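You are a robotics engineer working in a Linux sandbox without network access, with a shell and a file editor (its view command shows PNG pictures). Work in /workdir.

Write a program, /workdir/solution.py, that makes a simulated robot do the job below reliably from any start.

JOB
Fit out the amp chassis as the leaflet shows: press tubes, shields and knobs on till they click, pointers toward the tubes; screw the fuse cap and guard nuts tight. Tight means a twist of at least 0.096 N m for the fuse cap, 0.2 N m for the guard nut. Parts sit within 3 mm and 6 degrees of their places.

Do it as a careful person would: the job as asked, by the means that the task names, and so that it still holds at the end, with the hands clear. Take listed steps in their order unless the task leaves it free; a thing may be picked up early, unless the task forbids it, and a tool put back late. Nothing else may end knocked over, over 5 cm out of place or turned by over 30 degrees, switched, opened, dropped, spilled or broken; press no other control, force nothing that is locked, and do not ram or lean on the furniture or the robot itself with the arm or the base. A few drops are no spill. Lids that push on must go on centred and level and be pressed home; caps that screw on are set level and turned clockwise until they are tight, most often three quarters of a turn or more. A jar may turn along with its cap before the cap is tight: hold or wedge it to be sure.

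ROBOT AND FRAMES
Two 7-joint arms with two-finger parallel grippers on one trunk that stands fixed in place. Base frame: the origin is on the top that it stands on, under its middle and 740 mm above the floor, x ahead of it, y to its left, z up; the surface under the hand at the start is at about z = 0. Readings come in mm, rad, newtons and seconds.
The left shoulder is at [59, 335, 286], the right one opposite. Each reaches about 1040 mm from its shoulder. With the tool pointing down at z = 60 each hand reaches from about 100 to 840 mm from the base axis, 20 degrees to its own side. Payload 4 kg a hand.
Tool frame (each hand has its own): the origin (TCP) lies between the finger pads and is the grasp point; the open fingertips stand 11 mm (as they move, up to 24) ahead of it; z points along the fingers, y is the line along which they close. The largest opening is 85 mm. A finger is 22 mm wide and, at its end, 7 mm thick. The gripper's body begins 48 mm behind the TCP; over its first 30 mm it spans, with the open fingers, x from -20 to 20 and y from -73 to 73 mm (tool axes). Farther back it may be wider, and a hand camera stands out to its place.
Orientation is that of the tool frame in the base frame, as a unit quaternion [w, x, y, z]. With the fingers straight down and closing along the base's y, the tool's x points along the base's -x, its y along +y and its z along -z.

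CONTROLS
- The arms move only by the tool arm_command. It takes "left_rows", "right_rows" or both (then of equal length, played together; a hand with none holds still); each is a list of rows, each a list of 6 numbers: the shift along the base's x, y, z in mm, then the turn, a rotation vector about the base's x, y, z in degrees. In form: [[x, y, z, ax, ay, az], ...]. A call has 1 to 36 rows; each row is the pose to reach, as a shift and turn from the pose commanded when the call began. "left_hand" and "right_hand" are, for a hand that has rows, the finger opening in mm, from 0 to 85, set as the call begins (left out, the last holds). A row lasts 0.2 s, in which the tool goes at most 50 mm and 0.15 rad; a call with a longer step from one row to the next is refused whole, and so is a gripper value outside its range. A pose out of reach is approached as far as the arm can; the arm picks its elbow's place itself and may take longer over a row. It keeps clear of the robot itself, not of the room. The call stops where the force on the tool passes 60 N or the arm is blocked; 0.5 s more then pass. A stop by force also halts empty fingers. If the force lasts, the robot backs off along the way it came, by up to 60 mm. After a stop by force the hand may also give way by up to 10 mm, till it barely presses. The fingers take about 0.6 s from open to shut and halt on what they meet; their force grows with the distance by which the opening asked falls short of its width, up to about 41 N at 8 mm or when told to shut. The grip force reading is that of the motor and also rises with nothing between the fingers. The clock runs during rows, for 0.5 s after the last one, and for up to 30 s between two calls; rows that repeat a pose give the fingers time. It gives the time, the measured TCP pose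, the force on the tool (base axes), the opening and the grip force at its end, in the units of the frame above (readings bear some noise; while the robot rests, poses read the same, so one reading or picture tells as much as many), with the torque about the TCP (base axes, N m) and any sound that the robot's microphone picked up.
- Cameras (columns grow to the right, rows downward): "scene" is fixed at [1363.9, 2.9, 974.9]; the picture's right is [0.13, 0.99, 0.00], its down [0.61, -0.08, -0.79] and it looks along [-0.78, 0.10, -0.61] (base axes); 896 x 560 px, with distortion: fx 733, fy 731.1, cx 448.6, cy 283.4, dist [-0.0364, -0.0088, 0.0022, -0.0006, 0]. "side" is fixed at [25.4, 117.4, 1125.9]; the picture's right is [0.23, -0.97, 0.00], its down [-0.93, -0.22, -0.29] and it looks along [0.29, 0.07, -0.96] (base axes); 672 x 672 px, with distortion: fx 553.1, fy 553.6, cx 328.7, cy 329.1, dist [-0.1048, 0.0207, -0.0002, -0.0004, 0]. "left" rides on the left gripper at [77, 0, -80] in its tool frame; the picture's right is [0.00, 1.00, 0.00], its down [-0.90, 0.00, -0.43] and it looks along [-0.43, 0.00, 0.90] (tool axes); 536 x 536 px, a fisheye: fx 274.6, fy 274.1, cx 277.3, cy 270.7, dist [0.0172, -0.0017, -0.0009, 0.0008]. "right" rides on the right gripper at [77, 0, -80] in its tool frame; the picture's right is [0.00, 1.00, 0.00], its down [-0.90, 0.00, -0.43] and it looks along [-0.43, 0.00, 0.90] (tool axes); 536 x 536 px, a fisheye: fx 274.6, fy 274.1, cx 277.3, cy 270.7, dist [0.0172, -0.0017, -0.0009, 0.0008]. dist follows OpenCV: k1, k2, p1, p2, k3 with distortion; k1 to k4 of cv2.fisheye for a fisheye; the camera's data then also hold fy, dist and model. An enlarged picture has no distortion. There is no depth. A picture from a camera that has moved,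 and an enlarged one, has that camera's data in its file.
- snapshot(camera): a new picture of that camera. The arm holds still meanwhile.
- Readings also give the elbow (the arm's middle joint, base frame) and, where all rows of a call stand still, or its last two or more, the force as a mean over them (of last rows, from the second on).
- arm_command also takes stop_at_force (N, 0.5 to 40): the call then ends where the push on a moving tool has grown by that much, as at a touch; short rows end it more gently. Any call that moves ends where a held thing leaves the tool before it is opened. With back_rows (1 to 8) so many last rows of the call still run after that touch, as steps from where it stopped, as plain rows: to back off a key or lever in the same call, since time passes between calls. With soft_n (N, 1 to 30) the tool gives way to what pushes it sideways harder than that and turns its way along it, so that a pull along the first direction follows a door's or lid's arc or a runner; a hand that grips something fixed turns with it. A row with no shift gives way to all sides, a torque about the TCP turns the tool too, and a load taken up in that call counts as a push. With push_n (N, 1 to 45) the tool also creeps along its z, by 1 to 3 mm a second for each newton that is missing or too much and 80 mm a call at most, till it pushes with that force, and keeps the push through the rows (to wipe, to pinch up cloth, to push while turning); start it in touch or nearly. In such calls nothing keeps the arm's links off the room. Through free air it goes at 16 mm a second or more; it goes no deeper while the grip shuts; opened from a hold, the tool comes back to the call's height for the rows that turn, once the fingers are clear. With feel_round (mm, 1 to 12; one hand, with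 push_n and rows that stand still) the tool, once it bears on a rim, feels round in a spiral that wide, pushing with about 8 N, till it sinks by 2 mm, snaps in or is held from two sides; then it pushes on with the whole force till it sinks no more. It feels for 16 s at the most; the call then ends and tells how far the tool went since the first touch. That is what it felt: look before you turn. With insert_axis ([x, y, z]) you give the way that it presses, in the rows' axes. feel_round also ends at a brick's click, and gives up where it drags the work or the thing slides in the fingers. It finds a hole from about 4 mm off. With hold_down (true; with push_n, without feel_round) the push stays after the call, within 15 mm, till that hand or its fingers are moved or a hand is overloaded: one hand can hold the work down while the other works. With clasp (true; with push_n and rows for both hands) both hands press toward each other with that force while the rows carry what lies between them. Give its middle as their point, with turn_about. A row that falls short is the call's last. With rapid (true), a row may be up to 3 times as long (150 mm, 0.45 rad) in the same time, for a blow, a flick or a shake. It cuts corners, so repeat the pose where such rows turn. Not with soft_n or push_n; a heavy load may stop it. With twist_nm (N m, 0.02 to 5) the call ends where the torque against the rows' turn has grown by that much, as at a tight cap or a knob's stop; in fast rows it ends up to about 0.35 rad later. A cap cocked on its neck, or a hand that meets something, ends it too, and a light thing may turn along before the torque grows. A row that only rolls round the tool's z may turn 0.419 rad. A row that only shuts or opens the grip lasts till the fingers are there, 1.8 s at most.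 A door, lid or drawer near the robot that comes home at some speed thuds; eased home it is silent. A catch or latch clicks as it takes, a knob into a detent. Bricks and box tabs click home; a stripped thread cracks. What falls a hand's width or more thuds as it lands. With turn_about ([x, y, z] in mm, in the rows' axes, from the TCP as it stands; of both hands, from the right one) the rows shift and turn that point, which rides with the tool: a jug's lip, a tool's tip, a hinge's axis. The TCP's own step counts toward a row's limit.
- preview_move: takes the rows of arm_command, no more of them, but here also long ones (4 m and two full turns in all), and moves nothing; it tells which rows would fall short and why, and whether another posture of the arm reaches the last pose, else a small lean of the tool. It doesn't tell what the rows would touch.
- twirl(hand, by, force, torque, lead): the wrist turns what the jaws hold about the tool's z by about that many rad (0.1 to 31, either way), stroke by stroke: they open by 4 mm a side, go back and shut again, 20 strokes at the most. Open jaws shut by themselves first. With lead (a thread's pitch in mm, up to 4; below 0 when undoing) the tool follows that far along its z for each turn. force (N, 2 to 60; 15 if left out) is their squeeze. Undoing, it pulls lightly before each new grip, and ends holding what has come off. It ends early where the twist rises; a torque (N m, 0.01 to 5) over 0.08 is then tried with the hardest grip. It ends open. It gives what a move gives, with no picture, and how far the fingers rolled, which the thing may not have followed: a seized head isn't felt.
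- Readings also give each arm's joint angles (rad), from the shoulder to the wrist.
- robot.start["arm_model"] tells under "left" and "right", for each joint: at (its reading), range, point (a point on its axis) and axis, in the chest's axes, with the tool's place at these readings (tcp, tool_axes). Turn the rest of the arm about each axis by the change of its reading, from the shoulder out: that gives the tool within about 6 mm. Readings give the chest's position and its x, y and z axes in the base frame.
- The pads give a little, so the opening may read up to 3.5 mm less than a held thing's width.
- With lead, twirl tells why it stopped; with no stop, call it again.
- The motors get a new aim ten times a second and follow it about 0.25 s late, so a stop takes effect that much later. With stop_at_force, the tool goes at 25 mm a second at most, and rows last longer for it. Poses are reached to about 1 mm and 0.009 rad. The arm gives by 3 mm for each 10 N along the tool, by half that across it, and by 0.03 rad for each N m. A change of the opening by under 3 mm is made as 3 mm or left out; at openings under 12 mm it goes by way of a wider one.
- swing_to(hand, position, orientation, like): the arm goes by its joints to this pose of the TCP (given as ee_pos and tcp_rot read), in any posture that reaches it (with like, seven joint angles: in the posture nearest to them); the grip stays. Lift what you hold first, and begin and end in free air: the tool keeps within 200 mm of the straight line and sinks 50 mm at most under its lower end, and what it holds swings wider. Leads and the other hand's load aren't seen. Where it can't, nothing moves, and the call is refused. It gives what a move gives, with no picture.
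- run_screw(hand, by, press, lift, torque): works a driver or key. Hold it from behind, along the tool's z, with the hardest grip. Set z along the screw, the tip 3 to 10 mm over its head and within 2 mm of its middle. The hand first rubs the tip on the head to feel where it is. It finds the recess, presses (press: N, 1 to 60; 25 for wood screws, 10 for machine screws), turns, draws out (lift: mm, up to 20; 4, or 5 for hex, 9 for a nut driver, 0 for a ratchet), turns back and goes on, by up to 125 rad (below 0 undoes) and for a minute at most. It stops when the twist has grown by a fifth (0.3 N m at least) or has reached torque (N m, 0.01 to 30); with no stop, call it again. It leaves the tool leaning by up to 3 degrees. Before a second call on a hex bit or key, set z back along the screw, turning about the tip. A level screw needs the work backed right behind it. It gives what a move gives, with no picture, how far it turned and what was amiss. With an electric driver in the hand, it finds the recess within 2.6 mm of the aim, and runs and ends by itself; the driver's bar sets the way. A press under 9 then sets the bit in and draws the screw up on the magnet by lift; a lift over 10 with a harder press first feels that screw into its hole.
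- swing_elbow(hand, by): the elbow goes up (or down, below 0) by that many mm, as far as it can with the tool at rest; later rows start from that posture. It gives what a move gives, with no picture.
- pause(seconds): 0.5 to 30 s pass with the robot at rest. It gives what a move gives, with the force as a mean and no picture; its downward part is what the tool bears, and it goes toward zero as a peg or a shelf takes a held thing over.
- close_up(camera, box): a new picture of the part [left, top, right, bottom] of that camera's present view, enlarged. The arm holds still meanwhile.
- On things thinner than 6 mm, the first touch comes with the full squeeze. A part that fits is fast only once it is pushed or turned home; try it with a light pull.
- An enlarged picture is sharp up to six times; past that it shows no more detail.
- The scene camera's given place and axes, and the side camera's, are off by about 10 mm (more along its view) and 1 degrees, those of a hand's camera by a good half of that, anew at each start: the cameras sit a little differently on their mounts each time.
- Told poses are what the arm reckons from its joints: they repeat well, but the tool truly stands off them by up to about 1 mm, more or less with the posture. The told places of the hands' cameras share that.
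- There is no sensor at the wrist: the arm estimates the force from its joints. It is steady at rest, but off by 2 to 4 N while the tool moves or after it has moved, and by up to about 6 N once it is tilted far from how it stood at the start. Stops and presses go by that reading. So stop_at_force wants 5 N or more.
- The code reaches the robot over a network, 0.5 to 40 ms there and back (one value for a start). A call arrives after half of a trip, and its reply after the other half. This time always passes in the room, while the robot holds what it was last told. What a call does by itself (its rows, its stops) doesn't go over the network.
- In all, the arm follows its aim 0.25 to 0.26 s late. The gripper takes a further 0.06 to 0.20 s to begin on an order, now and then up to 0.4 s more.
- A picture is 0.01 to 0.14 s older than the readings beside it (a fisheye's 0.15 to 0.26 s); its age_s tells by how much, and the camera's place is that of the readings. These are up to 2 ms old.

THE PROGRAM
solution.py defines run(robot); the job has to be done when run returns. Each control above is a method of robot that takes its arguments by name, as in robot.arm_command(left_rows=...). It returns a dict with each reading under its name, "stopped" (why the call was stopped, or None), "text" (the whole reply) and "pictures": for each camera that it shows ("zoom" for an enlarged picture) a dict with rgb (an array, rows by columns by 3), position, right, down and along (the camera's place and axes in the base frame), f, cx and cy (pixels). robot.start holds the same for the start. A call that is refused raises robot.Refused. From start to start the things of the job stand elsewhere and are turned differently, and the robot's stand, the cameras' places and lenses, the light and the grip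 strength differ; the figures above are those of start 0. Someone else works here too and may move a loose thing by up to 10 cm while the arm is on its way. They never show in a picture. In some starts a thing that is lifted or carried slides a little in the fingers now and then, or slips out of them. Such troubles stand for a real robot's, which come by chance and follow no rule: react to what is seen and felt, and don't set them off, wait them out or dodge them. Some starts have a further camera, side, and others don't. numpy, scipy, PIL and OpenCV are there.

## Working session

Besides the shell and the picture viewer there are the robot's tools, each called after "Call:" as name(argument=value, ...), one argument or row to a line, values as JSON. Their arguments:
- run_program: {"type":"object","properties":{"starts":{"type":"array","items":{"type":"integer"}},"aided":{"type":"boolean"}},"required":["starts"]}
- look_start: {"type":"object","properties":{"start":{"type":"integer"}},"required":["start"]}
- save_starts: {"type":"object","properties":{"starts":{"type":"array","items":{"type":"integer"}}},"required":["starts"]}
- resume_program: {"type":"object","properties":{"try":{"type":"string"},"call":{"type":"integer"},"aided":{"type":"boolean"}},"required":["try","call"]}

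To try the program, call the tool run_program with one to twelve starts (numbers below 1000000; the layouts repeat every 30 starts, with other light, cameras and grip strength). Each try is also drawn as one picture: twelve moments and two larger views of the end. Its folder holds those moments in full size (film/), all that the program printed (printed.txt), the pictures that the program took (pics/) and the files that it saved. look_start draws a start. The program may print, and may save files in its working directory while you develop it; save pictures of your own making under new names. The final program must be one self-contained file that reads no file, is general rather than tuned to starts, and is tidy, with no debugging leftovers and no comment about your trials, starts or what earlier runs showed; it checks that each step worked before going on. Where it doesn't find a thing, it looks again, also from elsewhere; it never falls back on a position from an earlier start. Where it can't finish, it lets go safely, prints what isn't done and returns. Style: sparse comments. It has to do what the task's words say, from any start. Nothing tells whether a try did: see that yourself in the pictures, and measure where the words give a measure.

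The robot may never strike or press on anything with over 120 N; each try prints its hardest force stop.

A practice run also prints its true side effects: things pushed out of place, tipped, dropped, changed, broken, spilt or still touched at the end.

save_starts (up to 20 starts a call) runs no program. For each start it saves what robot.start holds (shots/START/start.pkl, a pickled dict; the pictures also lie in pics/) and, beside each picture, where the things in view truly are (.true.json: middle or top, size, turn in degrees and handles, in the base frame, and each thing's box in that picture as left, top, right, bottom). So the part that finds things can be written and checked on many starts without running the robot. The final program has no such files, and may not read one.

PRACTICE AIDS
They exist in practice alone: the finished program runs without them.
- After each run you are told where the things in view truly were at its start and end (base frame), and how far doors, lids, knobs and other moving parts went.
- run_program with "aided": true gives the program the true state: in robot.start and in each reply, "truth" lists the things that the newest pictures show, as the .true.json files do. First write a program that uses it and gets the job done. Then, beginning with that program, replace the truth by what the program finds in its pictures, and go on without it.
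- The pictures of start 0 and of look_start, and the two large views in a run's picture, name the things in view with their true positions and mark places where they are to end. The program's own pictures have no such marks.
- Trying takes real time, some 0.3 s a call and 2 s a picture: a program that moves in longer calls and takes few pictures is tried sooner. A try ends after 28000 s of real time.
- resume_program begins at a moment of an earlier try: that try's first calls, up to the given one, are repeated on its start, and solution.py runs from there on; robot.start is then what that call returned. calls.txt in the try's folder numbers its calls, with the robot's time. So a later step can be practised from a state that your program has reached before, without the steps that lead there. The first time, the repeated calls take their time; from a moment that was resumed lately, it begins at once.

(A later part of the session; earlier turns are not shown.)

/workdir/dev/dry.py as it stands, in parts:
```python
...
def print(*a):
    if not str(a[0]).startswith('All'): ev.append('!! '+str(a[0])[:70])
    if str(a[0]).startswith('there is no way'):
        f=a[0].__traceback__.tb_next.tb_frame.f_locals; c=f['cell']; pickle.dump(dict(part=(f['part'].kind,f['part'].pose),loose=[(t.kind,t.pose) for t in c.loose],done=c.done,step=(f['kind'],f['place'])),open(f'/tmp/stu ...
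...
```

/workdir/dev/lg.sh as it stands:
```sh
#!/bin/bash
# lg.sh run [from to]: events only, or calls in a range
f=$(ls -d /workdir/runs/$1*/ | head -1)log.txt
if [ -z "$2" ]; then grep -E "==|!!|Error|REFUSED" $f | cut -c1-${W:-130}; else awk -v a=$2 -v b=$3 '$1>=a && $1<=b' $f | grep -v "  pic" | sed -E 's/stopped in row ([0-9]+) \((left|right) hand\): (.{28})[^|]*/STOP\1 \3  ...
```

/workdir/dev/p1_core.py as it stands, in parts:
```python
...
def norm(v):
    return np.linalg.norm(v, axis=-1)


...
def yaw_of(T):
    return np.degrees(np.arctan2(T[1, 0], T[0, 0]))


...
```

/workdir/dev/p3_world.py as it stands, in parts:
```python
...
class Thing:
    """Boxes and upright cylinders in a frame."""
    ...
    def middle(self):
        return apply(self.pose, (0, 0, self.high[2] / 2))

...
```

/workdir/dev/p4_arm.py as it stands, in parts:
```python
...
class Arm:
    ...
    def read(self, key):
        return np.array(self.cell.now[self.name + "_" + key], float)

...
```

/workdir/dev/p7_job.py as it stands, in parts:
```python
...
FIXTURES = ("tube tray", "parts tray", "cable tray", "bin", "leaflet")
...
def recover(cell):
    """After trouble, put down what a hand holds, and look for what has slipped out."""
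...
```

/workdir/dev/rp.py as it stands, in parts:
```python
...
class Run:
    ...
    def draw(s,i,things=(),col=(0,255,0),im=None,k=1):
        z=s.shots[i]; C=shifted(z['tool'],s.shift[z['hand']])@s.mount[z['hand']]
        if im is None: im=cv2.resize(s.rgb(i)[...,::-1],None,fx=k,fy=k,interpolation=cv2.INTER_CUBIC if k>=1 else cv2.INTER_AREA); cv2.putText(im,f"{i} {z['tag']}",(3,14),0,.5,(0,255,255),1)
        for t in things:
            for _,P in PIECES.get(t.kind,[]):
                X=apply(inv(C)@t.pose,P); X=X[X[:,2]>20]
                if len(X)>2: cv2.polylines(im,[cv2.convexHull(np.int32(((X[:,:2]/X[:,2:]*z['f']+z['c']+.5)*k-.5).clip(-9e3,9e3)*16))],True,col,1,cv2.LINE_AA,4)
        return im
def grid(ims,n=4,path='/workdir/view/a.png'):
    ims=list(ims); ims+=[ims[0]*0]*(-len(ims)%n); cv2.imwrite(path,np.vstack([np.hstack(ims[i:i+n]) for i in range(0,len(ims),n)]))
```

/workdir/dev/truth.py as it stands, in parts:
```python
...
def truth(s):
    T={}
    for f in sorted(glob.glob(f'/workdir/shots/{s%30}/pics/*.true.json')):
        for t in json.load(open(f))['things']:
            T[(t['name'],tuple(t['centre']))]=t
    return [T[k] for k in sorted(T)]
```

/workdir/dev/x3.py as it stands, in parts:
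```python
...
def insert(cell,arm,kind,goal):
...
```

```bash
cd /workdir
cat dev/truth.py | head -20; python3 - <<'E'
import sys; sys.path.insert(0,'dev')
from truth import truth
for s in range(30):
    T=truth(s)
    odd=[(t['name'],t['centre'],t['tilt']) for t in T if t['name'] in('guard nut','fuse cap','fuse','pointer knob','tube guard') and t['tilt']>8]
    print(s,odd)
E
python3 dev/ev2.py 023 "knob" 1300
```

```text
import json,glob
def truth(s):
    T={}
    for f in sorted(glob.glob(f'/workdir/shots/{s%30}/pics/*.true.json')):
        for t in json.load(open(f))['things']:
            T[(t['name'],tuple(t['centre']))]=t
    return [T[k] for k in sorted(T)]
0 []
1 [('fuse cap', [444.0, -303.0, 12.0], 90), ('guard nut', [515.0, -409.0, 12.0], 53)]
2 [('fuse cap', [345.0, -153.0, 12.0], 89)]
3 [('guard nut', [519.0, -270.0, 8.0], 14)]
4 []
5 []
6 []
7 [('guard nut', [520.0, -292.0, 8.0], 14)]
8 [('fuse cap', [386.0, -203.0, 12.0], 89)]
9 []
10 [('guard nut', [454.0, -318.0, 10.0], 44)]
11 []
12 [('fuse cap', [346.0, -105.0, 12.0], 90)]
13 []
14 [('guard nut', [521.0, -401.0, 8.0], 13)]
15 []
16 [('guard nut', [340.0, -116.0, 10.0], 36)]
17 [('fuse cap', [516.0, -325.0, 16.0], 26), ('guard nut', [523.0, -404.0, 12.0], 90)]
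18 [('pointer knob', [258.0, -156.0, 13.0], 90)]
19 [('guard nut', [299.0, -266.0, 9.0], 34)]
20 [('guard nut', [516.0, -520.0, 11.0], 50), ('pointer knob', [206.0, -421.0, 13.0], 23)]
21 [('fuse cap', [437.0, -252.0, 12.0], 90), ('guard nut', [335.0, -267.0, 10.0], 40)]
22 [('fuse cap', [539.0, -439.0, 12.0], 90)]
23 [('fuse cap', [536.0, -248.0, 12.0], 90), ('guard nut', [517.0, -322.0, 10.0], 41)]
24 [('guard nut', [469.0, -182.0, 10.0], 38), ('pointer knob', [156.0, -89.0, 13.0], 24)]
25 [('guard nut', [514.0, -179.0, 8.0], 15)]
26 []
27 [('fuse cap', [546.0, -423.0, 12.0], 90)]
28 []
29 [('guard nut', [318.0, -317.0, 10.0], 41)]
## start300 @[231 -204. 18] t0 err[-0 -2. -0] dt0 dyaw0 s0.58; 1198:pick L s0 w11.2 tilt0; !1212 DROPPED  at [258. -72. 116.1]; @[225. -34 64] t123 err[-0. -0 0] dt-1 dyaw-14 s0.36; 1242:pick R s90 w32 tilt37; put; @[298 -241 18] t0 s0.56; 1280:pick R s0 w11.2 tilt0; !1288  slipped out of fingers; @[137. -194 10] t0 err[-1. -1 -0] dt0 dyaw-0 s0.55; 1318:pick L s0 w11.2 tilt0; => True t3458
  ; @[255 -259. 18] t122 s0.38; 1371:pick L s110 w32 tilt14; !1383 fingers missed ; @None; @[303 -250 18] t0 s0.62; 1413:pick R s0 w11.2 tilt0; !1421  slipped out of fingers; @[281 -238 18] t0 s0.59; 1462:pick L s0 w11.2 tilt0; => True t3793
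  ; @[467 -230 18] t0 s0.61; 1516:pick R s0 w11.2 tilt0; !1525 DROPPED  at [447.9 -173.8 71.]; @[430 -149 10] t177 s0.29; 1561:pick R s150 w32 tilt32; put; @[441 -214 18] t123 s0.46; 1605:pick L s110 w32 tilt15; !1616 fingers missed ; @[442 -213 18] t121 s0.48; 1643:pick R s110 w32 tilt12; put; @[449 -222 20] t92 s0.45; 1681:pick R s75 w32 tilt17; put; @[453 -228 18] t0 s0.66; 1720:pick R s0 w32 tilt0; => True t4410
  ; !1754 Not done: power tube, power tube, rect
## start301 @[238 -344 18] t0 err[-0 0 -0] dt0 dyaw0 s0.57; 1502:pick L s0 w11.2 tilt0; !1516 DROPPED  at [222.6 -266.5 92.2]; @[327 -381 18] t0 s0.60; 1546:pick R s0 w11.2 tilt0; => True t3760
  ; @[221 -402 19] t4 s0.59; 1579:pick L s15 w23 tilt12; !1593 DROPPED  at [228.7 -135.7 93.9]; @[230 -131 64] t0 s0.37; 1621:pick R s0 w11.2 tilt0; => True t3942
  ; @[149. -244 10] t0 err[0. 0 -0] dt0 dyaw-0 s0.64; 1652:pick L s15 w32 tilt15; !1670 DROPPED  at [162.2 -208.6 48.9]; @[183 -255 10.] t126 err[-0 0 0.] dt1 dyaw-14 s0.33; norel; 1699:PUSH; @[174 -315 11] t123 err[0 0 1] dt-1 dyaw-13 s0.39; 1733:pick L s135 w32 tilt11; !1745 fingers missed ; @[178 -317 9] t123 err[-0 0 -0] dt-1 dyaw-13 s0.42; norel; 1772:PUSH; @[166 -390 9] t122 err[-0 0 -0] dt-2 dyaw-15 s0.41; 1800:pick R s90 w32 tilt33; !1808 fingers missed ; @[170 -387 10.] t122 err[0 0 0.] dt-2 dyaw-15 s0.40; 1830:PUSH; !1836  had to be moved; @[154 -416 9] t122 err[0 0 -0] dt-2 dyaw-15 s0.40; norel; 1858:PUSH; @[105 -461 10.] t118 err[-0 0 -1.] dt-4 dyaw-8 s0.39; 1895:pick R s90 w32 tilt29; put; @[358 -431 18] t0 err[0 -0 -0] dt0 dyaw-0 s0.61; 1932:pick R s0 w32 tilt0; => True t4719
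  ; !1962 Not done: power tube, power tube, rect
## start302 @[284 -273 18] t0 s0.60; 978:pick L s0 w11.2 tilt0; !992 DROPPED  at [223.6 -244.7 41.9]; @[216 -247. 18] t0 s0.66; 1019:pick L s0 w11.2 tilt0; => True t2664
  ; @[123 -162 10] t0 err[-0 1 -0] dt0 dyaw0 s0.60; 1063:pick L s0 w11.2 tilt0; !1079 DROPPED  at [187. 11.3 95.2]; @[194 27. 64] t0 err[-0 1. -0] dt0 dyaw-2 s0.44; 1106:pick R s0 w11.2 tilt0; => True t2869
  ; @[132 -267 10] t0 s0.54; norel; 1153:PUSH; @[132 -237 10] t0 s0.65; 1175:pick L s15 w32 tilt15; put; @[213 -227 18] t0 s0.63; 1201:pick L s0 w11.2 tilt0; !1217 DROPPED  at [170.7 -13.1 111.7]; @[56 23. 8] t84 s0.32; norel; 1253:PUSH; !1259  does not give way; @[62. 13 11] t126 s0.37; norel; 1282:PUSH; @[56 43 12] t125 s0.41; 1312:pick R s90 w32 tilt35; put; @[309 -252 18] t0 s0.65; 1361:pick R s0 w11.2 tilt0; => True t3552
  ; !1400 Not done: power tube, power tube, rect
## start303 @[262 -299 18] t0 s0.49; 895:pick L s0 w11.2 tilt0; !909 DROPPED  at [271.2 -227.2 121.3]; @[281 -219 64] t0 s0.54; norel; 937:PUSH; @[289 -217 64] t0 s0.48; 959:pick R s0 w11.2 tilt0; !967 fingers missed ; @; 988:pick L s0 w11.2 tilt0; !999 fingers missed ; @; 1025:PUSH; !1034  had to be moved; @[290 -196 64] t0 s0.40; 1062:pick R s0 w11.2 tilt0; => True t2764
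  ; @[344 -313 18] t0 s0.60; 1095:pick L s0 w11.2 tilt0; !1110 DROPPED  at [246.5 -163.7 93.]; @[257 -159 64] t0 s0.46; 1138:pick R s0 w11.2 tilt0; => True t2956
  ; @[207 -308 10] t0 s0.57; 1182:pick L s0 w11.2 tilt0; !1200 DROPPED  at [220.2 -187.1 113.]; @[93 -65 9] t121 s0.43; 1236:pick L s135 w32 tilt13; put; @[123 110 12] t123 s0.39; 1271:pick R s110 w32 tilt15; !1285 fingers missed ; @[120 108 11] t126 s0.37; 1318:pick R s135 w32 tilt8; !1329 fingers missed ; @[117 107 11] t122 s0.38; 1360:PUSH; !1370  had to be moved; @[112 122 11] t122 s0.36; 1401:pick L s135 w32 tilt11; put; @[126 122 13] t92 s0.38; 1432:pick R s180 w21.0 tilt7; put; @[107 148 12] t177 s0.31; 1477:pick L s135 w23 tilt45; put; @[115 136 12] t92 s0.38; 1517:pick R s90 w32 tilt2; put; @[138. -112 10] t0 s0.54; 1566:pick L s0 w11.2 tilt0; => True t4045
  ; !1601 Not done: power tube, power tube, rect
## start304 @[348. -499. 18] t0 s0.66; 961:pick R s0 w11.2 tilt0; put; @[231 -433 18] t0 s0.62; 983:pick R s30 w32 tilt30; put; @[151 34 10] t0 s0.61; 1007:pick L s0 w11.2 tilt0; !1018 DROPPED  at [208.5 -143.4 59.2]; @[175 -518. 10] t0 s0.60; 1049:pick R s15 w32 tilt15; put; @[468 60 10] t0 s0.60; 1084:pick L s0 w11.2 tilt0; => True t2709
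  ; @[110 -115 12] t88 s0.38; 1125:pick R s180 w21.0 tilt24; put; @[116 -152 9] t170 s0.37; 1144:pick L s135 w23 tilt40; !1152  is not where it was; @[116 -151 9] t177 s0.33; 1171:pick R s135 w23 tilt44; put; @[104 -143 9] t121 s0.45; 1207:pick L s110 w32 tilt11; put; @[154 57 12] t91 s0.40; 1249:pick R s90 w32 tilt2; put; @[157 57 10] t0 s0.52; 1285:pick R s0 w11.2 tilt0; !1300 DROPPED  at [251.8 -128. 105.9]; @[275 -130 64] t169 s0.25; 1332:pick L s135 w23 tilt38; put; @[135 -113 14] t81 s0.35; 1377:pick L s75 w23 tilt6; put; @[155 -208 10] t0 s0.57; 1419:pick L s0 w32 tilt0; => True t3585
  ; @[149 -25 10] t0 s0.58; 1463:pick R s0 w11.2 tilt0; !1478 DROPPED  at [186. -35.8 51.7]; @[129 -43 10] t124 s0.42; 1503:pick R s90 w32 tilt35; !1510  slipped out of fingers; !1658 no  is to be found; !1783 no  is to be found; @[272 -158 67] t88 s0.39; 1809:pick L s180 w21.0 tilt14; put; @[100 -168 7] t90 s0.39; 1852:pick L s180 w21.0 tilt13; put; => False t4616
  ;
## start305 @[351 -247. 18] t0 s0.61; 611:pick L s0 w11.2 tilt0; !625 DROPPED  at [277.8 -128.7 101.2]; @[280 -107 67] t91 s0.37; norel; 653:PUSH; @None; @[289 -124 69] t81 s0.30; 691:pick R s90 w23 tilt9; put; @[138 -95 10] t0 s0.58; 723:pick L s0 w11.2 tilt0; => True t1992
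  ; @[242 -304 18] t0 err[-1 -0 -0] dt0 dyaw1 s0.62; 766:pick L s0 w11.2 tilt0; !779 DROPPED  at [277.5 -0.9 120.1]; @[250 -32 64] t127 err[-1 -0 0] dt2 dyaw-15 s0.37; norel; 812:PUSH; !826  does not give way; @; norel; 856:PUSH; @None; @[152. -176 10] t124 err[-2. -0 0] dt-0 dyaw13 s0.43; 907:pick L s110 w32 tilt16; put; @[173 -235 10] t0 s0.64; 957:pick L s0 w11.2 tilt0; => True t2538
  ; @[126 -165 10] t91 err[-1 -0 -0] dt1 dyaw88 s0.44; 995:pick L s180 w21.0 tilt6; put; @[107 -197 8] t175 err[-2 -0 -2] dt-4 dyaw3 s0.36; 1023:pick R s135 w23 tilt45; put; @[124 -189 10.] t117 err[-0 -0 0.] dt-7 dyaw-15 s0.41; 1047:pick L s135 w32 tilt17; put; @[145 16 11] t126 err[-0 -0 1] dt1 dyaw-14 s0.40; 1072:pick L s135 w32 tilt8; put; @[124 111 12] t92 err[-1 -0 1] dt2 dyaw-89 s0.39; 1089:pick R s90 w32 tilt3; put; @[128 111 10] t0 err[-2 0 -0] dt0 dyaw-0 s0.51; 1125:pick R s0 w11.2 tilt0; !1145 DROPPED  at [131.5 75.6 60.2]; @None; @; @[208 101 10] t128 err[-0 -0 0] dt3 dyaw-13 s0.26; norel; 1191:PUSH; @[206 94 12] t124 err[-1 0
## start306 
## start307 @[261. -312 18] t0 err[-1. -0 -0] dt0 dyaw0 s0.65; 1105:pick L s0 w11.2 tilt0; !1119 DROPPED  at [248.7 -153.2 102.5]; @[177 -318 10] t0 s0.62; 1146:pick L s15 w32 tilt15; put; @[339 -288 18] t0 s0.54; 1186:pick R s0 w11.2 tilt0; => True t2987
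  ; @[247. -208 11] t120 err[-1. -0 0] dt3 dyaw20 s0.33; norel; 1218:PUSH; @[209 -208 8] t124 err[-0 -2 -1] dt-0 dyaw14 s0.33; norel; 1240:PUSH; @[129 -178 10] t0 s0.53; 1266:pick L s0 w11.2 tilt0; !1281 DROPPED  at [182.8 -187.3 55.9]; @[175 -115 10] t121 s0.32; 1321:pick L s110 w32 tilt13; put; @[128 -113 11] t89 s0.34; 1364:pick L s180 w21.0 tilt1; put; @[182 -215 10] t128 err[-0 -0 0] dt3 dyaw15 s0.34; 1406:pick L s135 w32 tilt6; put; @[107 -134 10] t121 s0.34; 1445:pick R s135 w32 tilt13; put; @[120 -201 9] t122 err[-1 -0 -0] dt-3 dyaw15 s0.38; 1486:pick L s135 w32 tilt12; put; @[148. -13 11] t88 s0.36; 1525:pick R s180 w21.0 tilt1; put; @[122 -179. 9] t120 err[-0 -1. -0] dt-4 dyaw15 s0.40; 1566:pick L s135 w32 tilt14; put; => False t4059
  ; @[131 105 11] t91 err[-0 -0 -0] dt1 dyaw89 s0.40; 1594:pick R s180 w21.0 tilt2; put; @None; @[104 175 11] t93 err[-0 -0 -0] dt3 dyaw-89 s0.35; 1634:pick R s180 w21.0 tilt3; put; @[135. -39 10] t118 s0.38; 1660:pick L s110 w32 tilt10; put; @[112 185 11] t124 err[-0 -1 1] dt-0 dyaw-13 s0.44; 1682:pi
## start48 @[248 -233 18] t0 s0.63; 1065:pick L s0 w11.2 tilt0; !1079 DROPPED  at [237.9 -131.4 121.9]; @[227 -126 64] t0 s0.54; 1107:pick R s15 w32 tilt15; put; @[175 -229 18] t0 s0.59; 1140:pick L s0 w11.2 tilt0; => True t3159
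  ; @[366 -268 18] t0 s0.60; 1188:pick R s0 w11.2 tilt0; !1198 DROPPED  at [310.9 -188.4 53.]; @[248 -157 11] t92 err[-1 -0 0] dt2 dyaw-89 s0.36; norel; 1235:PUSH; @None; @[327 -153 13] t89 s0.35; norel; 1281:PUSH; @None; @[150 -151 12] t90 err[-1 0 1] dt0 dyaw-89 s0.36; 1322:pick L s180 w21.0 tilt5; put; @[396 -278 18] t122 err[-1 0 0] dt-2 dyaw-15 s0.47; 1359:pick R s90 w32 tilt33; put; @[395 -264 18] t0 err[0 0 -0] dt0 dyaw0 s0.63; 1398:pick R s0 w11.2 tilt0; => True t3828
  ; @None; @; @; @; !1464 no  is to be found; @; @; @; @; !1521 no  is to be found; @; @[363 -153 15] t83 s0.23; 1564:pick L s90 w23 tilt6; !1577 fingers missed ; @[364 -153 17.] t87 s0.28; 1605:PUSH; !1617  had to be moved; @[372. -153 16] t81 s0.31; 1643:pick R s90 w23 tilt8; !1651 fingers missed ; @[372 -153 16] t83 s0.29; 1682:pick L s90 w23 tilt7; !1698 fingers missed ; @[371 -151 15] t20 s0.25; 1727:pick R s30 w23 tilt10; !1733 fingers missed ; @[371 -152 16] t14 s0.23; 1766:PUSH; !1772  had to be moved; @[410 -136 10] t89 s0.40; norel; 1803:PUSH; => False t4884
  ; !1822 Not done: power 
## start57 @[361 -369 18] t0 s0.61; 1116:pick R s0 w11.2 tilt0; !1126 DROPPED  at [361.3 -128.3 106.]; @[416 -125 64] t91 s0.36; 1153:pick L s180 w21.0 tilt2; put; @[470 -431 18] t170 s0.35; 1198:pick R s135 w23 tilt37; put; @[381 -412 17] t93 s0.43; 1234:pick R s180 w21.0 tilt15; put; @[379 -461 17] t125 s0.42; 1262:pick R s135 w32 tilt9; put; @[380 -429 17] t124 s0.41; 1290:pick R s110 w32 tilt15; !1298 fingers missed ; @[377 -434 18] t125 s0.41; 1320:pick R s135 w32 tilt9; put; @[193 -420 9] t123 s0.42; norel; 1358:PUSH; @[192 -481. 9] t125 s0.45; 1385:pick R s135 w32 tilt10; put; @[172 -327 10] t0 err[0 -0 -0] dt0 dyaw-0 s0.63; norel; 1420:PUSH; @[202 -331. 10] t0 err[-0 -1. -0] dt0 dyaw-0 s0.71; 1467:pick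 L s0 w23 tilt0; => True t3772
  ; @[345 -425 18] t127 s0.45; 1525:pick R s135 w32 tilt7; put; @[342 -424 18.] t123 s0.34; 1542:pick R s135 w32 tilt11; put; @[443 -429 17] t123 s0.45; 1559:pick R s110 w32 tilt15; !1567 fingers missed ; @[444 -426 17] t124 s0.43; 1584:pick R s110 w32 tilt15; !1591 fingers missed ; @None; @[546 -458 11] t88 s0.44; 1625:pick R s180 w21.0 tilt11; put; @[599 -454 9] t177 s0.38; 1661:pick R s150 w32 tilt32; put; @[466 -452 18] t176 s0.35; 1697:pick R s135 w23 tilt45; put; @[142 -20 9] t120 s0.40; 1738:pick L s110 w32 tilt11; !1752 fingers missed ; @[365 -427
```

```bash
cd /workdir; for a in "023_start300 1377 1384" "023_start300 1611 1617" "023_start301 1739 1746" "023_start301 1802 1809" "023_start57 1292 1299" "023_start57 1561 1568" "023_start303 961 968" "023_start304 272 279"; do echo "## $a"; W=170 dev/lg.sh $a; done
```

```text
## 023_start300 1377 1384
1377 3505 swing l relocate pick [ 239.7 -268.2 96.4] d [ 0.1 -0.1 -0.6] F [-1.7 1.2 -1.5] Mz0.09 w46.4 
1379 3505 l relocate pick [ 243. -266.8 83. ] d [ 0.2 -0.3 0.6] F [-2.2 -0.1 -0.1] Mz0.11 w46.4 
1380 3509 l relocate pick [ 252.3 -260.8 38.2] d [ 0.3 0.5 -0.5] F [-2.7 1. 0. ] Mz0.07 w46.4 
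1381 3511 l pick grip [ 252.4 -261.4 38.1] d [ 0.4 -0.1 -0.6] F [-1.8 -0.3 -0.5] Mz0.08 w20.4 STOP1 the held thing left the tool 
1382 3512 l let_go grip [ 252.4 -261.4 38. ] d [ 0. 0. -0.1] F [-1.9 -0.3 -0.7] Mz0.07 w46.4 
1383 3514 l let_go let_go [ 238.8 -268.3 96.3] d [-1.1 0.2 -0.1] F [-2.7 0.3 0.3] Mz-0.11 w46.4 
1383 3514 !! the fingers missed the knob
1383 3514 == install knob (-78, -15)
1383 3514 == check [321.2 75. ]
1384 3515 swing l inspect look [ 240.1 -267.3 155.9] d [0.4 0. 0. ] F [-1.8 0.9 0.3] Mz-0.14 w46.4 
## 023_start300 1611 1617
1612 4080 l relocate pick [ 428.4 -205.2 82.3] d [-0.1 -0.7 0.2] F [-1.7 1. -0.6] Mz0.04 w46.4 
1613 4084 l relocate pick [ 437.5 -211.7 38.7] d [-0.1 -0.1 0.1] F [-2.6 1.3 0.9] Mz0.18 w46.4 
1614 4085 l pick grip [ 438. -212.3 40.6] d [ 0.4 -0.7 2. ] F [-4.8 1.5 2.4] Mz0.10 w25.6 
1615 4086 l let_go grip [ 437.5 -211.5 37.9] d [-0.1 0.1 -0.7] F [-1.8 0.5 0.4] Mz0.11 w46.0 
1616 4088 l let_go let_go [ 425.9 -202. 96.1] d [ 0.5 0.1 -0.5] F [-3. 0.6 0. ] Mz0.09 w46.0 
1616 4088 !! the fingers missed the knob
1616 4088 == install knob (-78, 50)
1616 4088 == check [321.2 75. ]
1617 4090 swing l inspect look [ 426.2 -201.2 156.1] d [0.3 0.3 0. ] F [-2.9 1.4 -0.2] Mz-0.06 w46.0 
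## 023_start301 1739 1746
1739 4208 swing l relocate pick [ 179.9 -303.7 88.4] d [ 0.4 -0.2 -0.2] F [-1.1 1.6 2.1] Mz-0.08 w46.4 
1741 4208 l relocate pick [ 178.4 -306.2 73.7] d [-0.1 -0.1 -0.2] F [-0.5 1.2 1.7] Mz-0.08 w46.4 
1742 4212 l relocate pick [ 175. -314.7 29.8] d [-0.4 -0.5 0.1] F [-1.7 0.6 1.7] Mz0.00 w46.4 
1743 4213 l pick grip [ 175.4 -314.7 33.2] d [-0. -0.5 3.5] F [-1. 1. 2.5] Mz-0.01 w23.6 STOP1 the force on the tool passed 
1744 4214 l let_go grip [ 174.8 -314.5 32.8] d [-0.6 0.2 -0.4] F [-1.1 0.7 1. ] Mz-0.03 w46.4 
1745 4216 l let_go let_go [ 178.7 -303.7 92.1] d [-0.5 0.1 0. ] F [-2.2 2.2 -0.9] Mz0.02 w46.4 
1745 4216 !! the fingers missed the knob
1745 4216 == install knob (-78, 50)
1745 4216 == check [324.7 -79.2]
1746 4218 swing l look make_way [ 226.9 -289.3 104. ] d [ 0.9 -0. 0.1] F [-3.4 1.1 -0.3] Mz0.17 w46.4 
## 023_start301 1802 1809
1802 4362 swing r relocate pick [ 164.9 -432.9 78.6] d [0.4 0.2 0.6] F [-2.4 -0.7 1.7] Mz-0.32 w46.4 
1804 4363 r relocate pick [ 164.6 -424.9 65.5] d [-0.3 0.1 0.1] F [-2.2 -0.7 1.3] Mz-0.22 w46.4 
1805 4367 r relocate pick [ 166.2 -400.9 27.5] d [ 0.1 -0.2 -0. ] F [-2.3 -1.1 1. ] Mz-0.29 w46.4 
1806 4368 r pick grip [ 166.3 -401.9 29.8] d [ 0.2 -1.2 2.3] F [-2.3 -2.3 4.4] Mz-0.37 w24.5 STOP1 the force on the tool passed 
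1807 4369 r let_go grip [ 165.7 -401.2 28.5] d [-0.6 0.7 -1.3] F [-1.8 -0.2 1.3] Mz-0.27 w45.6 
1808 4371 r let_go let_go [ 164.1 -433.4 79.4] d [-0.5 0.8 -0.9] F [-1. -1.6 2. ] Mz-0.21 w45.6 
1808 4371 !! the fingers missed the knob
1808 4371 == install knob (-78, 50)
1808 4371 == check [324.7 -79.2]
1809 4378 swing r inspect look [250.6 -65.4 353.2] d [ 0. 0.1 -0. ] F [-0.9 -0.7 0.6] Mz-0.32 w45.6 
## 023_start57 1292 1299
1292 3222 swing r relocate pick [ 361. -425. 95.] d [ 0.3 0.1 -0.5] F [ 1. -0.8 0.1] Mz0.26 w45.6 
1294 3223 r relocate pick [ 364.1 -426.1 80.3] d [-0.6 -0.1 -0.8] F [0.1 0.4 1.8] Mz0.32 w45.6 
1295 3227 r relocate pick [ 375.6 -428.9 36.9] d [-0.6 -0.4 -0.7] F [0.8 0.6 1. ] Mz0.28 w45.6 
1296 3228 r pick grip [ 376.4 -429.5 38.2] d [ 0.2 -1. 0.6] F [ 0. -0.2 1.5] Mz0.19 w23.2 STOP1 the force on the tool passed 
1297 3229 r let_go grip [ 375.9 -429.3 38. ] d [-0.5 0.2 -0.2] F [ 0.2 -0.6 1.3] Mz0.22 w45.6 
1298 3231 r let_go let_go [ 360.4 -425.9 95.8] d [-0.8 0.3 -0.3] F [ 0.1 -1.3 0.8] Mz0.19 w45.6 
1298 3231 !! the fingers missed the knob
1298 3231 == install knob (-78, -80)
1298 3231 == check [331.6 -94.1]
1299 3235 swing r inspect look [404.1 -17.8 227.1] d [-0.4 -0. -0.2] F [ 0.2 -2.2 0.2] Mz0.31 w45.6 
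## 023_start57 1561 1568
1561 3876 swing r relocate pick [ 424.2 -426.6 96.1] d [ 0.7 -0.2 -0. ] F [ 0.4 -1.5 0.2] Mz0.27 w45.6 
1563 3877 r relocate pick [ 427.5 -427.6 81.8] d [-0.1 -0.5 0.2] F [-0.7 -0.3 2.4] Mz0.28 w45.6 
1564 3880 r relocate pick [ 439.4 -429. 38. ] d [ 0.5 -0.1 -0.1] F [-0.6 -1.1 2.1] Mz0.29 w45.6 
1565 3882 r pick grip [ 439.2 -429.1 39.9] d [ 0.3 -0.2 1.8] F [-0.4 -0.5 4.6] Mz0.24 w25.2 
1566 3883 r let_go grip [ 439. -429. 39.9] d [ 0.1 -0.1 1.8] F [ 1.2 -1.1 -0.4] Mz0.30 w46.4 
1567 3885 r let_go let_go [ 424.1 -426.3 96.5] d [0.3 0.2 0.4] F [ 0. -1.3 -0.3] Mz0.38 w46.4 
1567 3885 !! the fingers missed the knob
1567 3885 == install knob (-78, -15)
1567 3885 == check [331.6 -94.1]
1568 3888 swing r inspect look [403. -82.5 227.7] d [0.3 0.2 0.4] F [ 0.5 -1.7 0.7] Mz0.17 w46.4 
## 023_start303 961 968
961 2458 swing r install pick [ 291.7 -215.3 213.3] d [-0.1 -0.3 0.2] F [ 1.6 -0.8 -0.4] Mz-0.15 w24.7 
962 2459 swing r install pick [ 291.2 -215. 152.5] d [-0.6 -0. -0.6] F [ 1.5 0.4 -0.2] Mz-0.12 w24.7 
964 2460 r install pick [ 291.9 -215.4 138.4] d [ 0.1 -0.4 0.3] F [ 0.9 0.3 -0.1] Mz0.00 w24.7 
965 2463 r install pick [ 292.1 -215.1 110.8] d [ 0.3 -0.1 17.7] F [ 0.2 -0.4 2.3] Mz-0.14 w24.7 STOP11 the force on the tool change 
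966 2464 r install pick [ 292.4 -215.1 110.8] d [ 0.6 -0.1 17.7] F [ 0.5 -0.6 2.1] Mz-0.15 w24.7 STOP2 the force on the tool change 
967 2466 r let_go let_go [ 291.7 -214.9 171.3] d [-0.7 0.3 0.5] F [-0.2 0.7 -1.3] Mz-0.26 w24.7 
967 2466 !! the fingers missed the knob
967 2466 == install knob (-78, -80)
967 2466 == check [321.7 -35.7]
968 2467 swing r inspect look [ 242.2 -124. 227.4] d [-0.2 0.6 0.1] F [0.6 1.5 0.7] Mz-0.30 w24.7 
## 023_start304 272 279
272 674 swing r install pick [ 453. -386.4 151.5] d [-0.6 -0.2 -0.2] F [ 0.3 -1.3 -0.1] Mz0.00 w39.6 
273 675 swing r install pick [ 453.5 -386.2 92. ] d [-0.1 0. 0.3] F [-0.2 -1.6 0.7] Mz0.02 w39.6 
275 676 r install pick [ 453.9 -386.1 76.7] d [0.2 0. 0.1] F [ 0.3 -1.8 0.1] Mz0.06 w39.6 
276 678 r install pick [ 453.8 -386.3 48.4] d [ 0.1 -0.2 16.8] F [0. 0.3 1.5] Mz0.04 w39.6 STOP12 the force on the tool change 
277 679 r install pick [ 453.8 -386.2 48.4] d [ 0.1 -0.1 16.8] F [-0.1 -0.4 1.9] Mz0.03 w39.6 STOP3 the force on the tool change 
278 681 r let_go let_go [ 454.1 -386.6 108.9] d [ 0.3 -0.3 0.5] F [-0.4 -1.3 0. ] Mz0.02 w39.6 
278 681 !! the fingers missed the guard nut
278 681 == install guard nut (58, -60)
278 681 == check [ 324.5 -181.7]
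279 683 swing r inspect look [ 374.6 -243.1 281.6] d [-0.6 0.3 0.4] F [1.8 1.5 0.3] Mz-0.03 w39.6 
```

```bash
cd /workdir; python3 - <<'E'
exec(open('/workdir/dev/rp.py').read())
U=[]
for d in glob.glob('runs/02[23]_*'):
    R=Run(d[5:]); seen=set()
    for z in R.shots:
        if z['tag']=='pick':
            for k,T,s in z['loose']:
                if k=='knob' and T[2,2]<.7 and norm(Thing(k,T).middle-z['target'])<3: u=T[2,:3].copy(); u[1]=abs(u[1]); U.append((*u,s,Thing(k,T).middle[2]))
np.set_printoptions(precision=2); U=np.array(U); print(len(U)); print(U[np.lexsort((U[:,0],np.round(U[:,2]*2.5)))])
E
```

```text
79
[[-0.23  0.76 -0.61  0.45 19.04]
 [-0.14  0.77 -0.62  0.34 10.66]
 [-0.02  0.03 -1.    0.29 10.32]
 [ 0.    0.04 -1.    0.33  9.78]
 [ 0.03  0.16 -0.99  0.37  9.2 ]
 [ 0.03  0.04 -1.    0.38  9.79]
 [ 0.04  0.   -1.    0.31 12.17]
 [ 0.07  0.01 -1.    0.35 18.18]
 [ 0.07  0.01 -1.    0.36  8.26]
 [ 0.16  0.01 -0.99  0.35 18.26]
 [ 0.17  0.06 -0.98  0.25 63.75]
 [ 0.49  0.01 -0.87  0.33 12.31]
 [-0.25  0.85 -0.47  0.42 11.62]
 [-0.25  0.84 -0.48  0.38 11.44]
 [-0.24  0.78 -0.57  0.42 18.06]
 [-0.24  0.79 -0.57  0.44 12.28]
 [-0.24  0.81 -0.54  0.38 18.89]
 [-0.23  0.79 -0.56  0.4  11.38]
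 [-0.23  0.8  -0.56  0.36 64.95]
 [-0.22  0.8  -0.56  0.46 18.96]
 [-0.22  0.82 -0.53  0.38  9.76]
 [-0.22  0.79 -0.57  0.44 10.26]
 [-0.22  0.82 -0.52  0.48 18.79]
 [-0.22  0.82 -0.53  0.32 11.11]
 [-0.21  0.79 -0.58  0.41 18.2 ]
 [-0.21  0.81 -0.55  0.39 11.71]
 [-0.21  0.81 -0.54  0.36 10.78]
 [-0.21  0.8  -0.56  0.42 10.74]
 [-0.21  0.78 -0.59  0.4  11.9 ]
 [-0.21  0.8  -0.56  0.41 17.99]
 [-0.2   0.8  -0.56  0.45 18.44]
 [-0.2   0.78 -0.59  0.37 12.42]
 [-0.2   0.78 -0.59  0.45 18.19]
 [-0.2   0.83 -0.53  0.43  9.85]
 [-0.2   0.79 -0.58  0.41 18.7 ]
 [-0.19  0.81 -0.56  0.43 18.09]
 [-0.19  0.82 -0.54  0.47 19.07]
 [-0.19  0.82 -0.54  0.36 11.98]
 [-0.19  0.81 -0.55  0.34 18.61]
 [-0.19  0.86 -0.47  0.41 10.62]
 [-0.19  0.8  -0.57  0.43 10.89]
 [-0.18  0.81 -0.56  0.39 12.89]
 [-0.17  0.84 -0.51  0.4  10.29]
 [-0.17  0.83 -0.53  0.41 10.36]
 [-0.15  0.85 -0.5   0.4   9.87]
 [-0.14  0.84 -0.52  0.34 10.62]
 [-0.09  0.87 -0.48  0.39 10.29]
 [-0.06  0.82 -0.56  0.29 12.34]
 [-0.06  0.85 -0.52  0.45  9.5 ]
 [ 0.03  0.82 -0.57  0.45  9.72]
 [ 0.07  0.82 -0.57  0.41 11.99]
 [-0.54  0.84 -0.01  0.39  9.55]
 [-0.5   0.86 -0.02  0.4  11.16]
 [-0.5   0.86 -0.07  0.43 18.78]
 [-0.35  0.93 -0.09  0.41 12.6 ]
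 [-0.22  0.97 -0.03  0.36 65.4 ]
 [-0.15  0.99 -0.03  0.4  12.86]
 [-0.15  0.99 -0.05  0.39 13.13]
 [-0.12  0.99 -0.05  0.38 13.86]
 [-0.11  0.99 -0.03  0.44 11.07]
 [-0.1   1.    0.01  0.4  11.13]
 [-0.09  1.   -0.01  0.36 12.39]
 [-0.08  1.   -0.    0.36 11.46]
 [-0.08  1.   -0.04  0.38 13.06]
 [-0.02  1.   -0.03  0.45 20.55]
 [ 0.07  1.   -0.06  0.35 11.74]
 [ 0.14  0.99  0.01  0.34 11.41]
 [ 0.15  0.99 -0.03  0.4  11.47]
 [ 0.18  0.98  0.02  0.44 11.1 ]
 [ 0.2   0.98  0.02  0.36 11.07]
 [ 0.41  0.91  0.02  0.38 10.93]
 [ 0.41  0.91 -0.01  0.38 11.55]
 [ 0.52  0.86  0.03  0.39 65.71]
 [ 0.98  0.03  0.18  0.34 13.71]
 [ 0.99  0.02  0.16  0.35 11.2 ]
 [ 0.99  0.    0.15  0.3  66.78]
 [ 0.99  0.01  0.15  0.31 13.18]
 [ 0.99  0.    0.12  0.29 13.53]
 [ 0.99  0.03  0.11  0.23 12.59]]
```

```bash
cd /workdir; python3 dev/ev2.py 021_start18 knob 1500; python3 dev/ev2.py 022_start27 knob 2500; tail -n 3 runs/021_start1*/printed.txt | grep -v "^$" | cut -c1-150 | head -40; grep -h "knob" runs/021_start18/log.txt | head -4; grep -h "knob" runs/022_start27/log.txt | head -4;  cat dev/dry.py dev/fake.py
```

```text
## start18 
## start27 @[361 -369 18] t0 s0.61; 863:pick R s0 w11.2 tilt0; @[194 -420 11.] t126 s0.41; none; @None; @[172 -328 10] t0 err[-0 -1 -0] dt0 dyaw-0 s0.67; norel; 911:PUSH; @[193 -420 10] t124 s0.42; none; @[202 -325 10] t0 err[-0 -1 -0] dt0 dyaw-0 s0.52; 936:pick L s0 w32 tilt0; put; @[193 -420 9] t122 s0.35; none; @; nopush; !973 there is no way to take next part; ~!1000 there is no way to take next part; @[131 -176 10] t0 err[0 -0 -0] dt0 dyaw-0 s0.66; 1024:pick L s0 w11.2 tilt0; @[193 -420 9] t126 s0.38; none; @; nopush; !1081 there is no way to take next part; ~!1106 there is no way to take next part; @; none; @[193 -420 10] t122 s0.44; nopush; !1140 there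 is no way to take next part; @[193 -420 9] t121 s0.40; nopush; none; @[193 -420 10.] t124 s0.43; nopush; !1176 there is no way to take next part; @[193 -420 10] t122 s0.46; none; @[193 -420 9] t123 s0.45; nopush; !1213 there is no way to take next part; ~!1249 there is no way to take next part; @[193 -420 10.] t123 s0.45; none; @[193 -420 9] t121 s0.44; nopush; !1285 there is no way to take next part; @[194 -420 10] t123 s0.43; nopush; none; @[193 -421. 10.] t123 s0.43; nopush; !1321 there is no way to take next part; @[193 -420 10.] t122 s0.43; none; @[193 -420 9] t121 s0.44; nopush; !1358 there is no way to take next part; @[193 -420 10] t123 s0.42; none; @[193 -420 9] t124 s0.43; nopush; !1394 there is no way to take next part; !1397 Not done: 
==> runs/021_start11/printed.txt <==
Not done: preamp tube, preamp tube, preamp tube, shield, shield, shield, fuse, fuse cap, knob, knob, knob 2055.3
==> runs/021_start12/printed.txt <==
Not done: preamp tube, shield, shield, shield, fuse, fuse cap, knob, knob, knob 2999.7
==> runs/021_start13/printed.txt <==
Not done: guard, guard nut, guard nut, preamp tube, preamp tube, preamp tube, shield, shield, shield, fuse, fuse cap, knob, knob, knob 2050.6
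==> runs/021_start14/printed.txt <==
Not done: rectifier, guard, guard nut, guard nut, preamp tube, preamp tube, preamp tube, shield, shield, shield, fuse, fuse cap, knob, knob, knob 1468
==> runs/021_start15/printed.txt <==
Not done: guard, guard nut, guard nut, preamp tube, preamp tube, preamp tube, shield, shield, shield, fuse, fuse cap, knob, knob, knob 2038.7
==> runs/021_start16/printed.txt <==
Not done: rectifier, guard, guard nut, guard nut, preamp tube, preamp tube, preamp tube, shield, shield, shield, fuse, fuse cap, knob, knob, knob 1574
==> runs/021_start17/printed.txt <==
All parts are fitted. 2434.2
==> runs/021_start18/printed.txt <==
Not done: guard, guard nut, guard nut, preamp tube, preamp tube, preamp tube, shield, shield, shield, fuse, fuse cap, knob, knob, knob 1640.6
     knob [ 176.4 -230.2   18.6] t0.0 s0.36 
     knob [ 303.  -182.9   18.6] t0.0 s0.30 
680 1641 !! Not done: guard, guard nut, guard nut, preamp tube, preamp tube, preamp tube, shield, shield, shield, fuse, fuse cap, knob, knob, knob
680 1641 END pointer knob [258.0, -156.0, 13.0] 90 -167.0
     knob [ 361.2 -370.4   18.6] t0.0 s0.51 
     knob [ 172.4 -329.    10.6] t0.0 err[-0.6 -2.  -0.4] dt0.0 dyaw-2.0 s0.42 
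     knob [ 193.3 -421.9   11.4] t121.4 s0.31
857 2114 == install knob (-78, -80)
# plan-level dry run on the labelled layouts: dry.py layouts...
import os,sys,glob,pickle,time,traceback; os.environ['OPENBLAS_NUM_THREADS']='1'; sys.path.insert(0,'/workdir/dev')
for _p in ('p1_core','p2_cam','p3_world','p5_sight','p4_arm','p6_plan','p7_job','fake'): exec(compile(open(f'/workdir/dev/{_p}.py').read(),_p,'exec'))
np.set_printoptions(precision=0,suppress=True,linewidth=170)
SC=pickle.load(open('/workdir/dev/scenes.pkl','rb')); RUNS=sorted(SC,key=lambda d:int(d.split('start')[1])%30); V=os.environ.get('V')
class FakeView:
    def __init__(s,rgb,f,c,tool,mount,*a): s.tool=tool; s.eye=(tool@mount)[:3,3]
    def suited(s,k): return s
View=FakeView
def fit(t,*a,**k): t.sureness=1; return t
def survey(c):
    for t in L:
        if t['kind'] not in PARTS: c.fixed[t['kind']]=Thing(t['kind'],t['pose'])
        elif t['span'][0]==0:
            T=t['pose'] if t['pose'] is not None else axis_frame(t['c'],turn((0,1,0),t['tilt'])@UP)@frame((0,0,-Thing(t['kind'],np.eye(4)).high[2]/2))
            if t.get('est') and clearance(T[None,None,:3,3]+2*UP,0,[Thing(u['kind'],u['pose']) for u in L if u['kind'] not in PARTS])[0]<0: T=lifted(T,8)
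            c.loose.append(fit(Thing(t['kind'],T)))
    del c.fixed['unseen']
Cell.survey=survey; Cell.take_in=lambda *a:None
_grip=Arm.grip
def grip(s,w):
    _grip(s,w)
    if sys._getframe(1).f_code.co_name=='pick' and w<sys._getframe(1).f_locals['hold'].width: s.cell.now[s.name+'_width']=s.cell.robot.now[s.name+'_width']=w+10
Arm.grip=grip
_through=Arm.through
def through(s,p,width=None,**k):
    r=_through(s,p,width,**k)
    if width==0 and sys._getframe(1).f_code.co_name=='roll': s.cell.now[s.name+'_width']=s.cell.robot.now[s.name+'_width']=24
    return r
Arm.through=through
def press(s,most): s.cell.clicked=True
Arm.press=press
def sink(s,T):
    s.line(lifted(T,4*(sys._getframe(1).f_code.co_name!="put_down"))); return 4
Arm.sink=sink
TIGHT=-1
_put=put_down
def put_down(arm,g):
    p=arm.held; _put(arm,g); lean=angle(p.axis,UP)
    if lean<40: p.pose=nudged(p.pose,np.r_[0,0,0,-unit(np.cross(UP,p.axis))*np.radians(lean)],p.middle)
    elif p.kind=='knob':
        up=max((unit(vec(*u)*(1,s,1)) for u in [(-.553,.833,0),(.54,.84,0),(-.2,.795,-.574),(.988,0,.156),(0,0,-1)] for s in(1,-1)),key=lambda u:u@p.pose[2,:3]); a=p.pose[:3,:3]@up
        p.pose=nudged(p.pose,np.r_[0,0,0,unit(np.cross(a,UP))*np.radians(angle(a,UP))],p.middle)
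    floor=8*any(t.distance(p.middle[None]*(1,1,0)+4*UP)[0]<0 for t in arm.cell.fixed.values()); p.pose=lifted(p.pose,floor-apply(p.pose,p.skin())[:,2].min())
def wrapped(name,f):
    g=globals()[name]
    def w(*a,**k): t0=time.process_time(); f(*a,**k); return g(*a,**k)
    globals()[name]=w
ev=[]
_bp=best_push
def best_push(a,p,t,y,b):
    r=_bp(a,p,t,y,b)
    if V and r: ev.append(f'{p.middle} {r[3]}'); pickle.dump(dict(part=(p.kind,p.pose),loose=[(t.kind,t.pose) for t in a[0].cell.loose],done=a[0].cell.done,step=(p.kind,SEATS[p.kind].places[-1])),open(f'/tmp/stuck{n}.pkl','wb'))
    if r: ev.append(f'{"ROLL" if r[4] else "PUSH"}{"!"*bool(y)} {p.kind} {norm(r[3]):.0f}')
    return r
wrapped('put_down',lambda arm,g:ev.append(f'PUT {arm.held.kind} t{angle(arm.held.axis,UP):.0f}>{angle(g.poses[0,:3,2],UP):.0f}'+(f' {arm.held.middle} > {g.poses[0][:3,3]}' if V else '')))
if V: wrapped('pick',lambda c,p:ev.append(f'\n {p.part.kind} {p.arm.name} s{p.grasp.hold.slant} w{p.grasp.hold.width} c{p.cost:.1f}'))
_route=Arm.route
def route(s,goal):
    w=_route(s,goal)
    if w is None and V:
        T=s.obstacles(); ev.append(f"noroute {s.name} {sys._getframe(2).f_code.co_name} {s.pose[:3,3]}>{s.kin.forward(goal)[0][7]} dq{np.degrees(goal-s.q)}"+' '.join(f"{t.kind}{g}" for t in T if (g:=s.gap(np.array([s.q,goal]),[t])).min()<12))
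    return w
Arm.route=route
_print=print
def print(*a):
    if not str(a[0]).startswith('All'): ev.append('!! '+str(a[0])[:70])
    if str(a[0]).startswith('there is no way'):
        f=a[0].__traceback__.tb_next.tb_frame.f_locals; c=f['cell']; pickle.dump(dict(part=(f['part'].kind,f['part'].pose),loose=[(t.kind,t.pose) for t in c.loose],done=c.done,step=(f['kind'],f['place'])),open(f'/tmp/stuck{n}.pkl','wb')); raise KeyError('stuck')
for n in map(int,sys.argv[1:]):
    L=SC[RUNS[n]]; r=Fake(n); t0=time.process_time(); ev.clear()
    try: run(r)
    except KeyError: pass
    except Exception: ev.append(traceback.format_exc()[-700:])
    _print(n,f"robot {r.now['t']:.0f} cpu {time.process_time()-t0:.0f}",'; '.join(k+(f' x{m}' if (m:=len(list(g)))>1 else '') for k,g in itertools.groupby(ev)),flush=True)

def restore(n):
    global L
    L=SC[RUNS[n]]; c=Cell(Fake(n)); c.survey(); S=pickle.load(open(f'/tmp/stuck{n}.pkl','rb')); c.loose=[fit(Thing(*t)) for t in S['loose']]; c.done=S['done']; part=min(c.loose,key=lambda t:norm(t.pose-S['part'][1]).sum())
    kind,place=S['step']; seat=SEATS[kind]; home=c.seated(kind,place)
    return c,part,Goal(home.pose@symmetries(kind),seat.over-seat.home,seat.slant)
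def topview(c,part,R=220,s=1.5):
    g=np.arange(-R,R,1/s); P=np.dstack([*np.meshgrid(g,g,indexing='ij'),np.zeros((len(g),len(g)))])*-1+part.middle*(1,1,0); im=np.zeros(P.shape,'u1')
    for z in (2,6,12,20,28,40,52,70,100,140,200):
        for t in c.things: im[t.distance(P+z*UP,1)<0]=(0,0,255) if t is part else (0,200,255) if t in c.loose else [60+min(z*2,190)]*3
    e=-(apply(part.pose,(0,0,part.high[2]))-part.middle)[:2]*s+R*s; cv2.circle(im,(int(e[1]),int(e[0])),3,(255,255,255),-1)
    return im
# kinematic stand-in robot for dry runs
import pickle,json,sys,time
class Fake:
    class Refused(Exception): pass
    def __init__(s,n):
        from truth import truth
        s.start=pickle.load(open(f'/workdir/shots/{n}/start.pkl','rb')); s.start['truth']=truth(n); s.now={k:v for k,v in s.start.items() if k!='pictures'}
        s.kin={h:Kinematics(s.start['arm_model'][h],vec(*s.start['chest position'])) for h in HANDS}; s.n=0
    def setq(s,h,q):
        P,_,R=s.kin[h].forward(q); *x,w=Rotation.from_matrix(R).as_quat()
        s.now.update({h+'_joint angles':q,h+'_ee_pos':P[7],h+'_tcp_rot':[w,*x]})
    def T(s,h):
        w,*x=s.now[h+'_tcp_rot']; return frame(s.now[h+'_ee_pos'],Rotation.from_quat([*x,w]).as_matrix())
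    def reply(s,dt): s.now['t']+=dt; s.n+=1; return dict(s.now,stopped=None,text='')
    def swing_to(s,hand,position,orientation,like):
        d=np.abs(np.array(like)-s.now[hand+'_joint angles']).max(); s.setq(hand,np.array(like)); return s.reply(d/.35+.7)
    def arm_command(s,**k):
        for h in HANDS:
            if h+'_hand' in k: s.now[h+'_width']=k[h+'_hand']
            if h+'_rows' in k:
                T=s.T(h); q=np.array(s.now[h+'_joint angles']); n=len(k[h+'_rows'])
                for r in k[h+'_rows']: q=s.kin[h].track(q,frame(T[:3,3]+r[:3],turn(np.radians(r[3:]))@T[:3,:3]))[0]
                s.setq(h,q)
        return s.reply(.5+.2*n)
    def close_up(s,camera,box):
        C=s.T(camera)@MOUNT
        return dict(s.reply(0),pictures={'zoom':dict(rgb=np.zeros((536,536,3),'u1'),position=C[:3,3],right=C[:3,0],down=C[:3,1],along=C[:3,2],f=440,cx=268,cy=268)})
```

```bash
cd /workdir; python3 - <<'E'
exec(open('/workdir/dev/rp.py').read())
ims=[]
for run,p in (('023_start48',(258,-156,13)),('022_start27',(193,-420,10))):
    R=Run(run); I=[i for i,z in enumerate(R.shots) if norm(z['target']-p)<25 and z['tag']=='inspect']
    print(run,I[:12], {k:(T[:2,3],round(yaw_of(T))) for k,T in R.fixed.items() if k in FIXTURES+('chassis',)})
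    if run=='023_start48': I=[i for i,z in enumerate(R.shots) if norm(z['target']-p)<60 and z['tag']=='inspect']; print(I)
    for i in I[:3]: ims.append(R.draw(i,[Thing(k,T) for k,T,s in R.shots[I[2]+1]['loose'] if k=='knob'],k=.8))
grid(ims,3)
E
```

```text
023_start48 [272, 273, 274, 275] {'chassis': (array([273.9,  70.3]), 0), 'tube tray': (array([279.2, 415.7]), 0), 'parts tray': (array([ 313.2, -269.5]), 0), 'cable tray': (array([343.9, 605.9]), 0), 'bin': (array([ 389.4, -463.7]), 0), 'leaflet': (array([472.6,  70.6]), 0)}
[94, 95, 96, 97, 112, 113, 114, 115, 120, 121, 122, 123, 235, 236, 237, 238, 272, 273, 274, 275]
022_start27 [171, 172, 173, 180, 181, 182, 189, 190, 191, 192, 193, 194] {'chassis': (array([332.3, -94.5]), 179), 'tube tray': (array([329.8, 263.1]), 0), 'parts tray': (array([ 373.9, -434.7]), 1), 'cable tray': (array([394.3, 452.8]), 0), 'bin': (array([ 439.5, -614.8]), 0), 'leaflet': (array([498.9, -73.2]), -4)}
```

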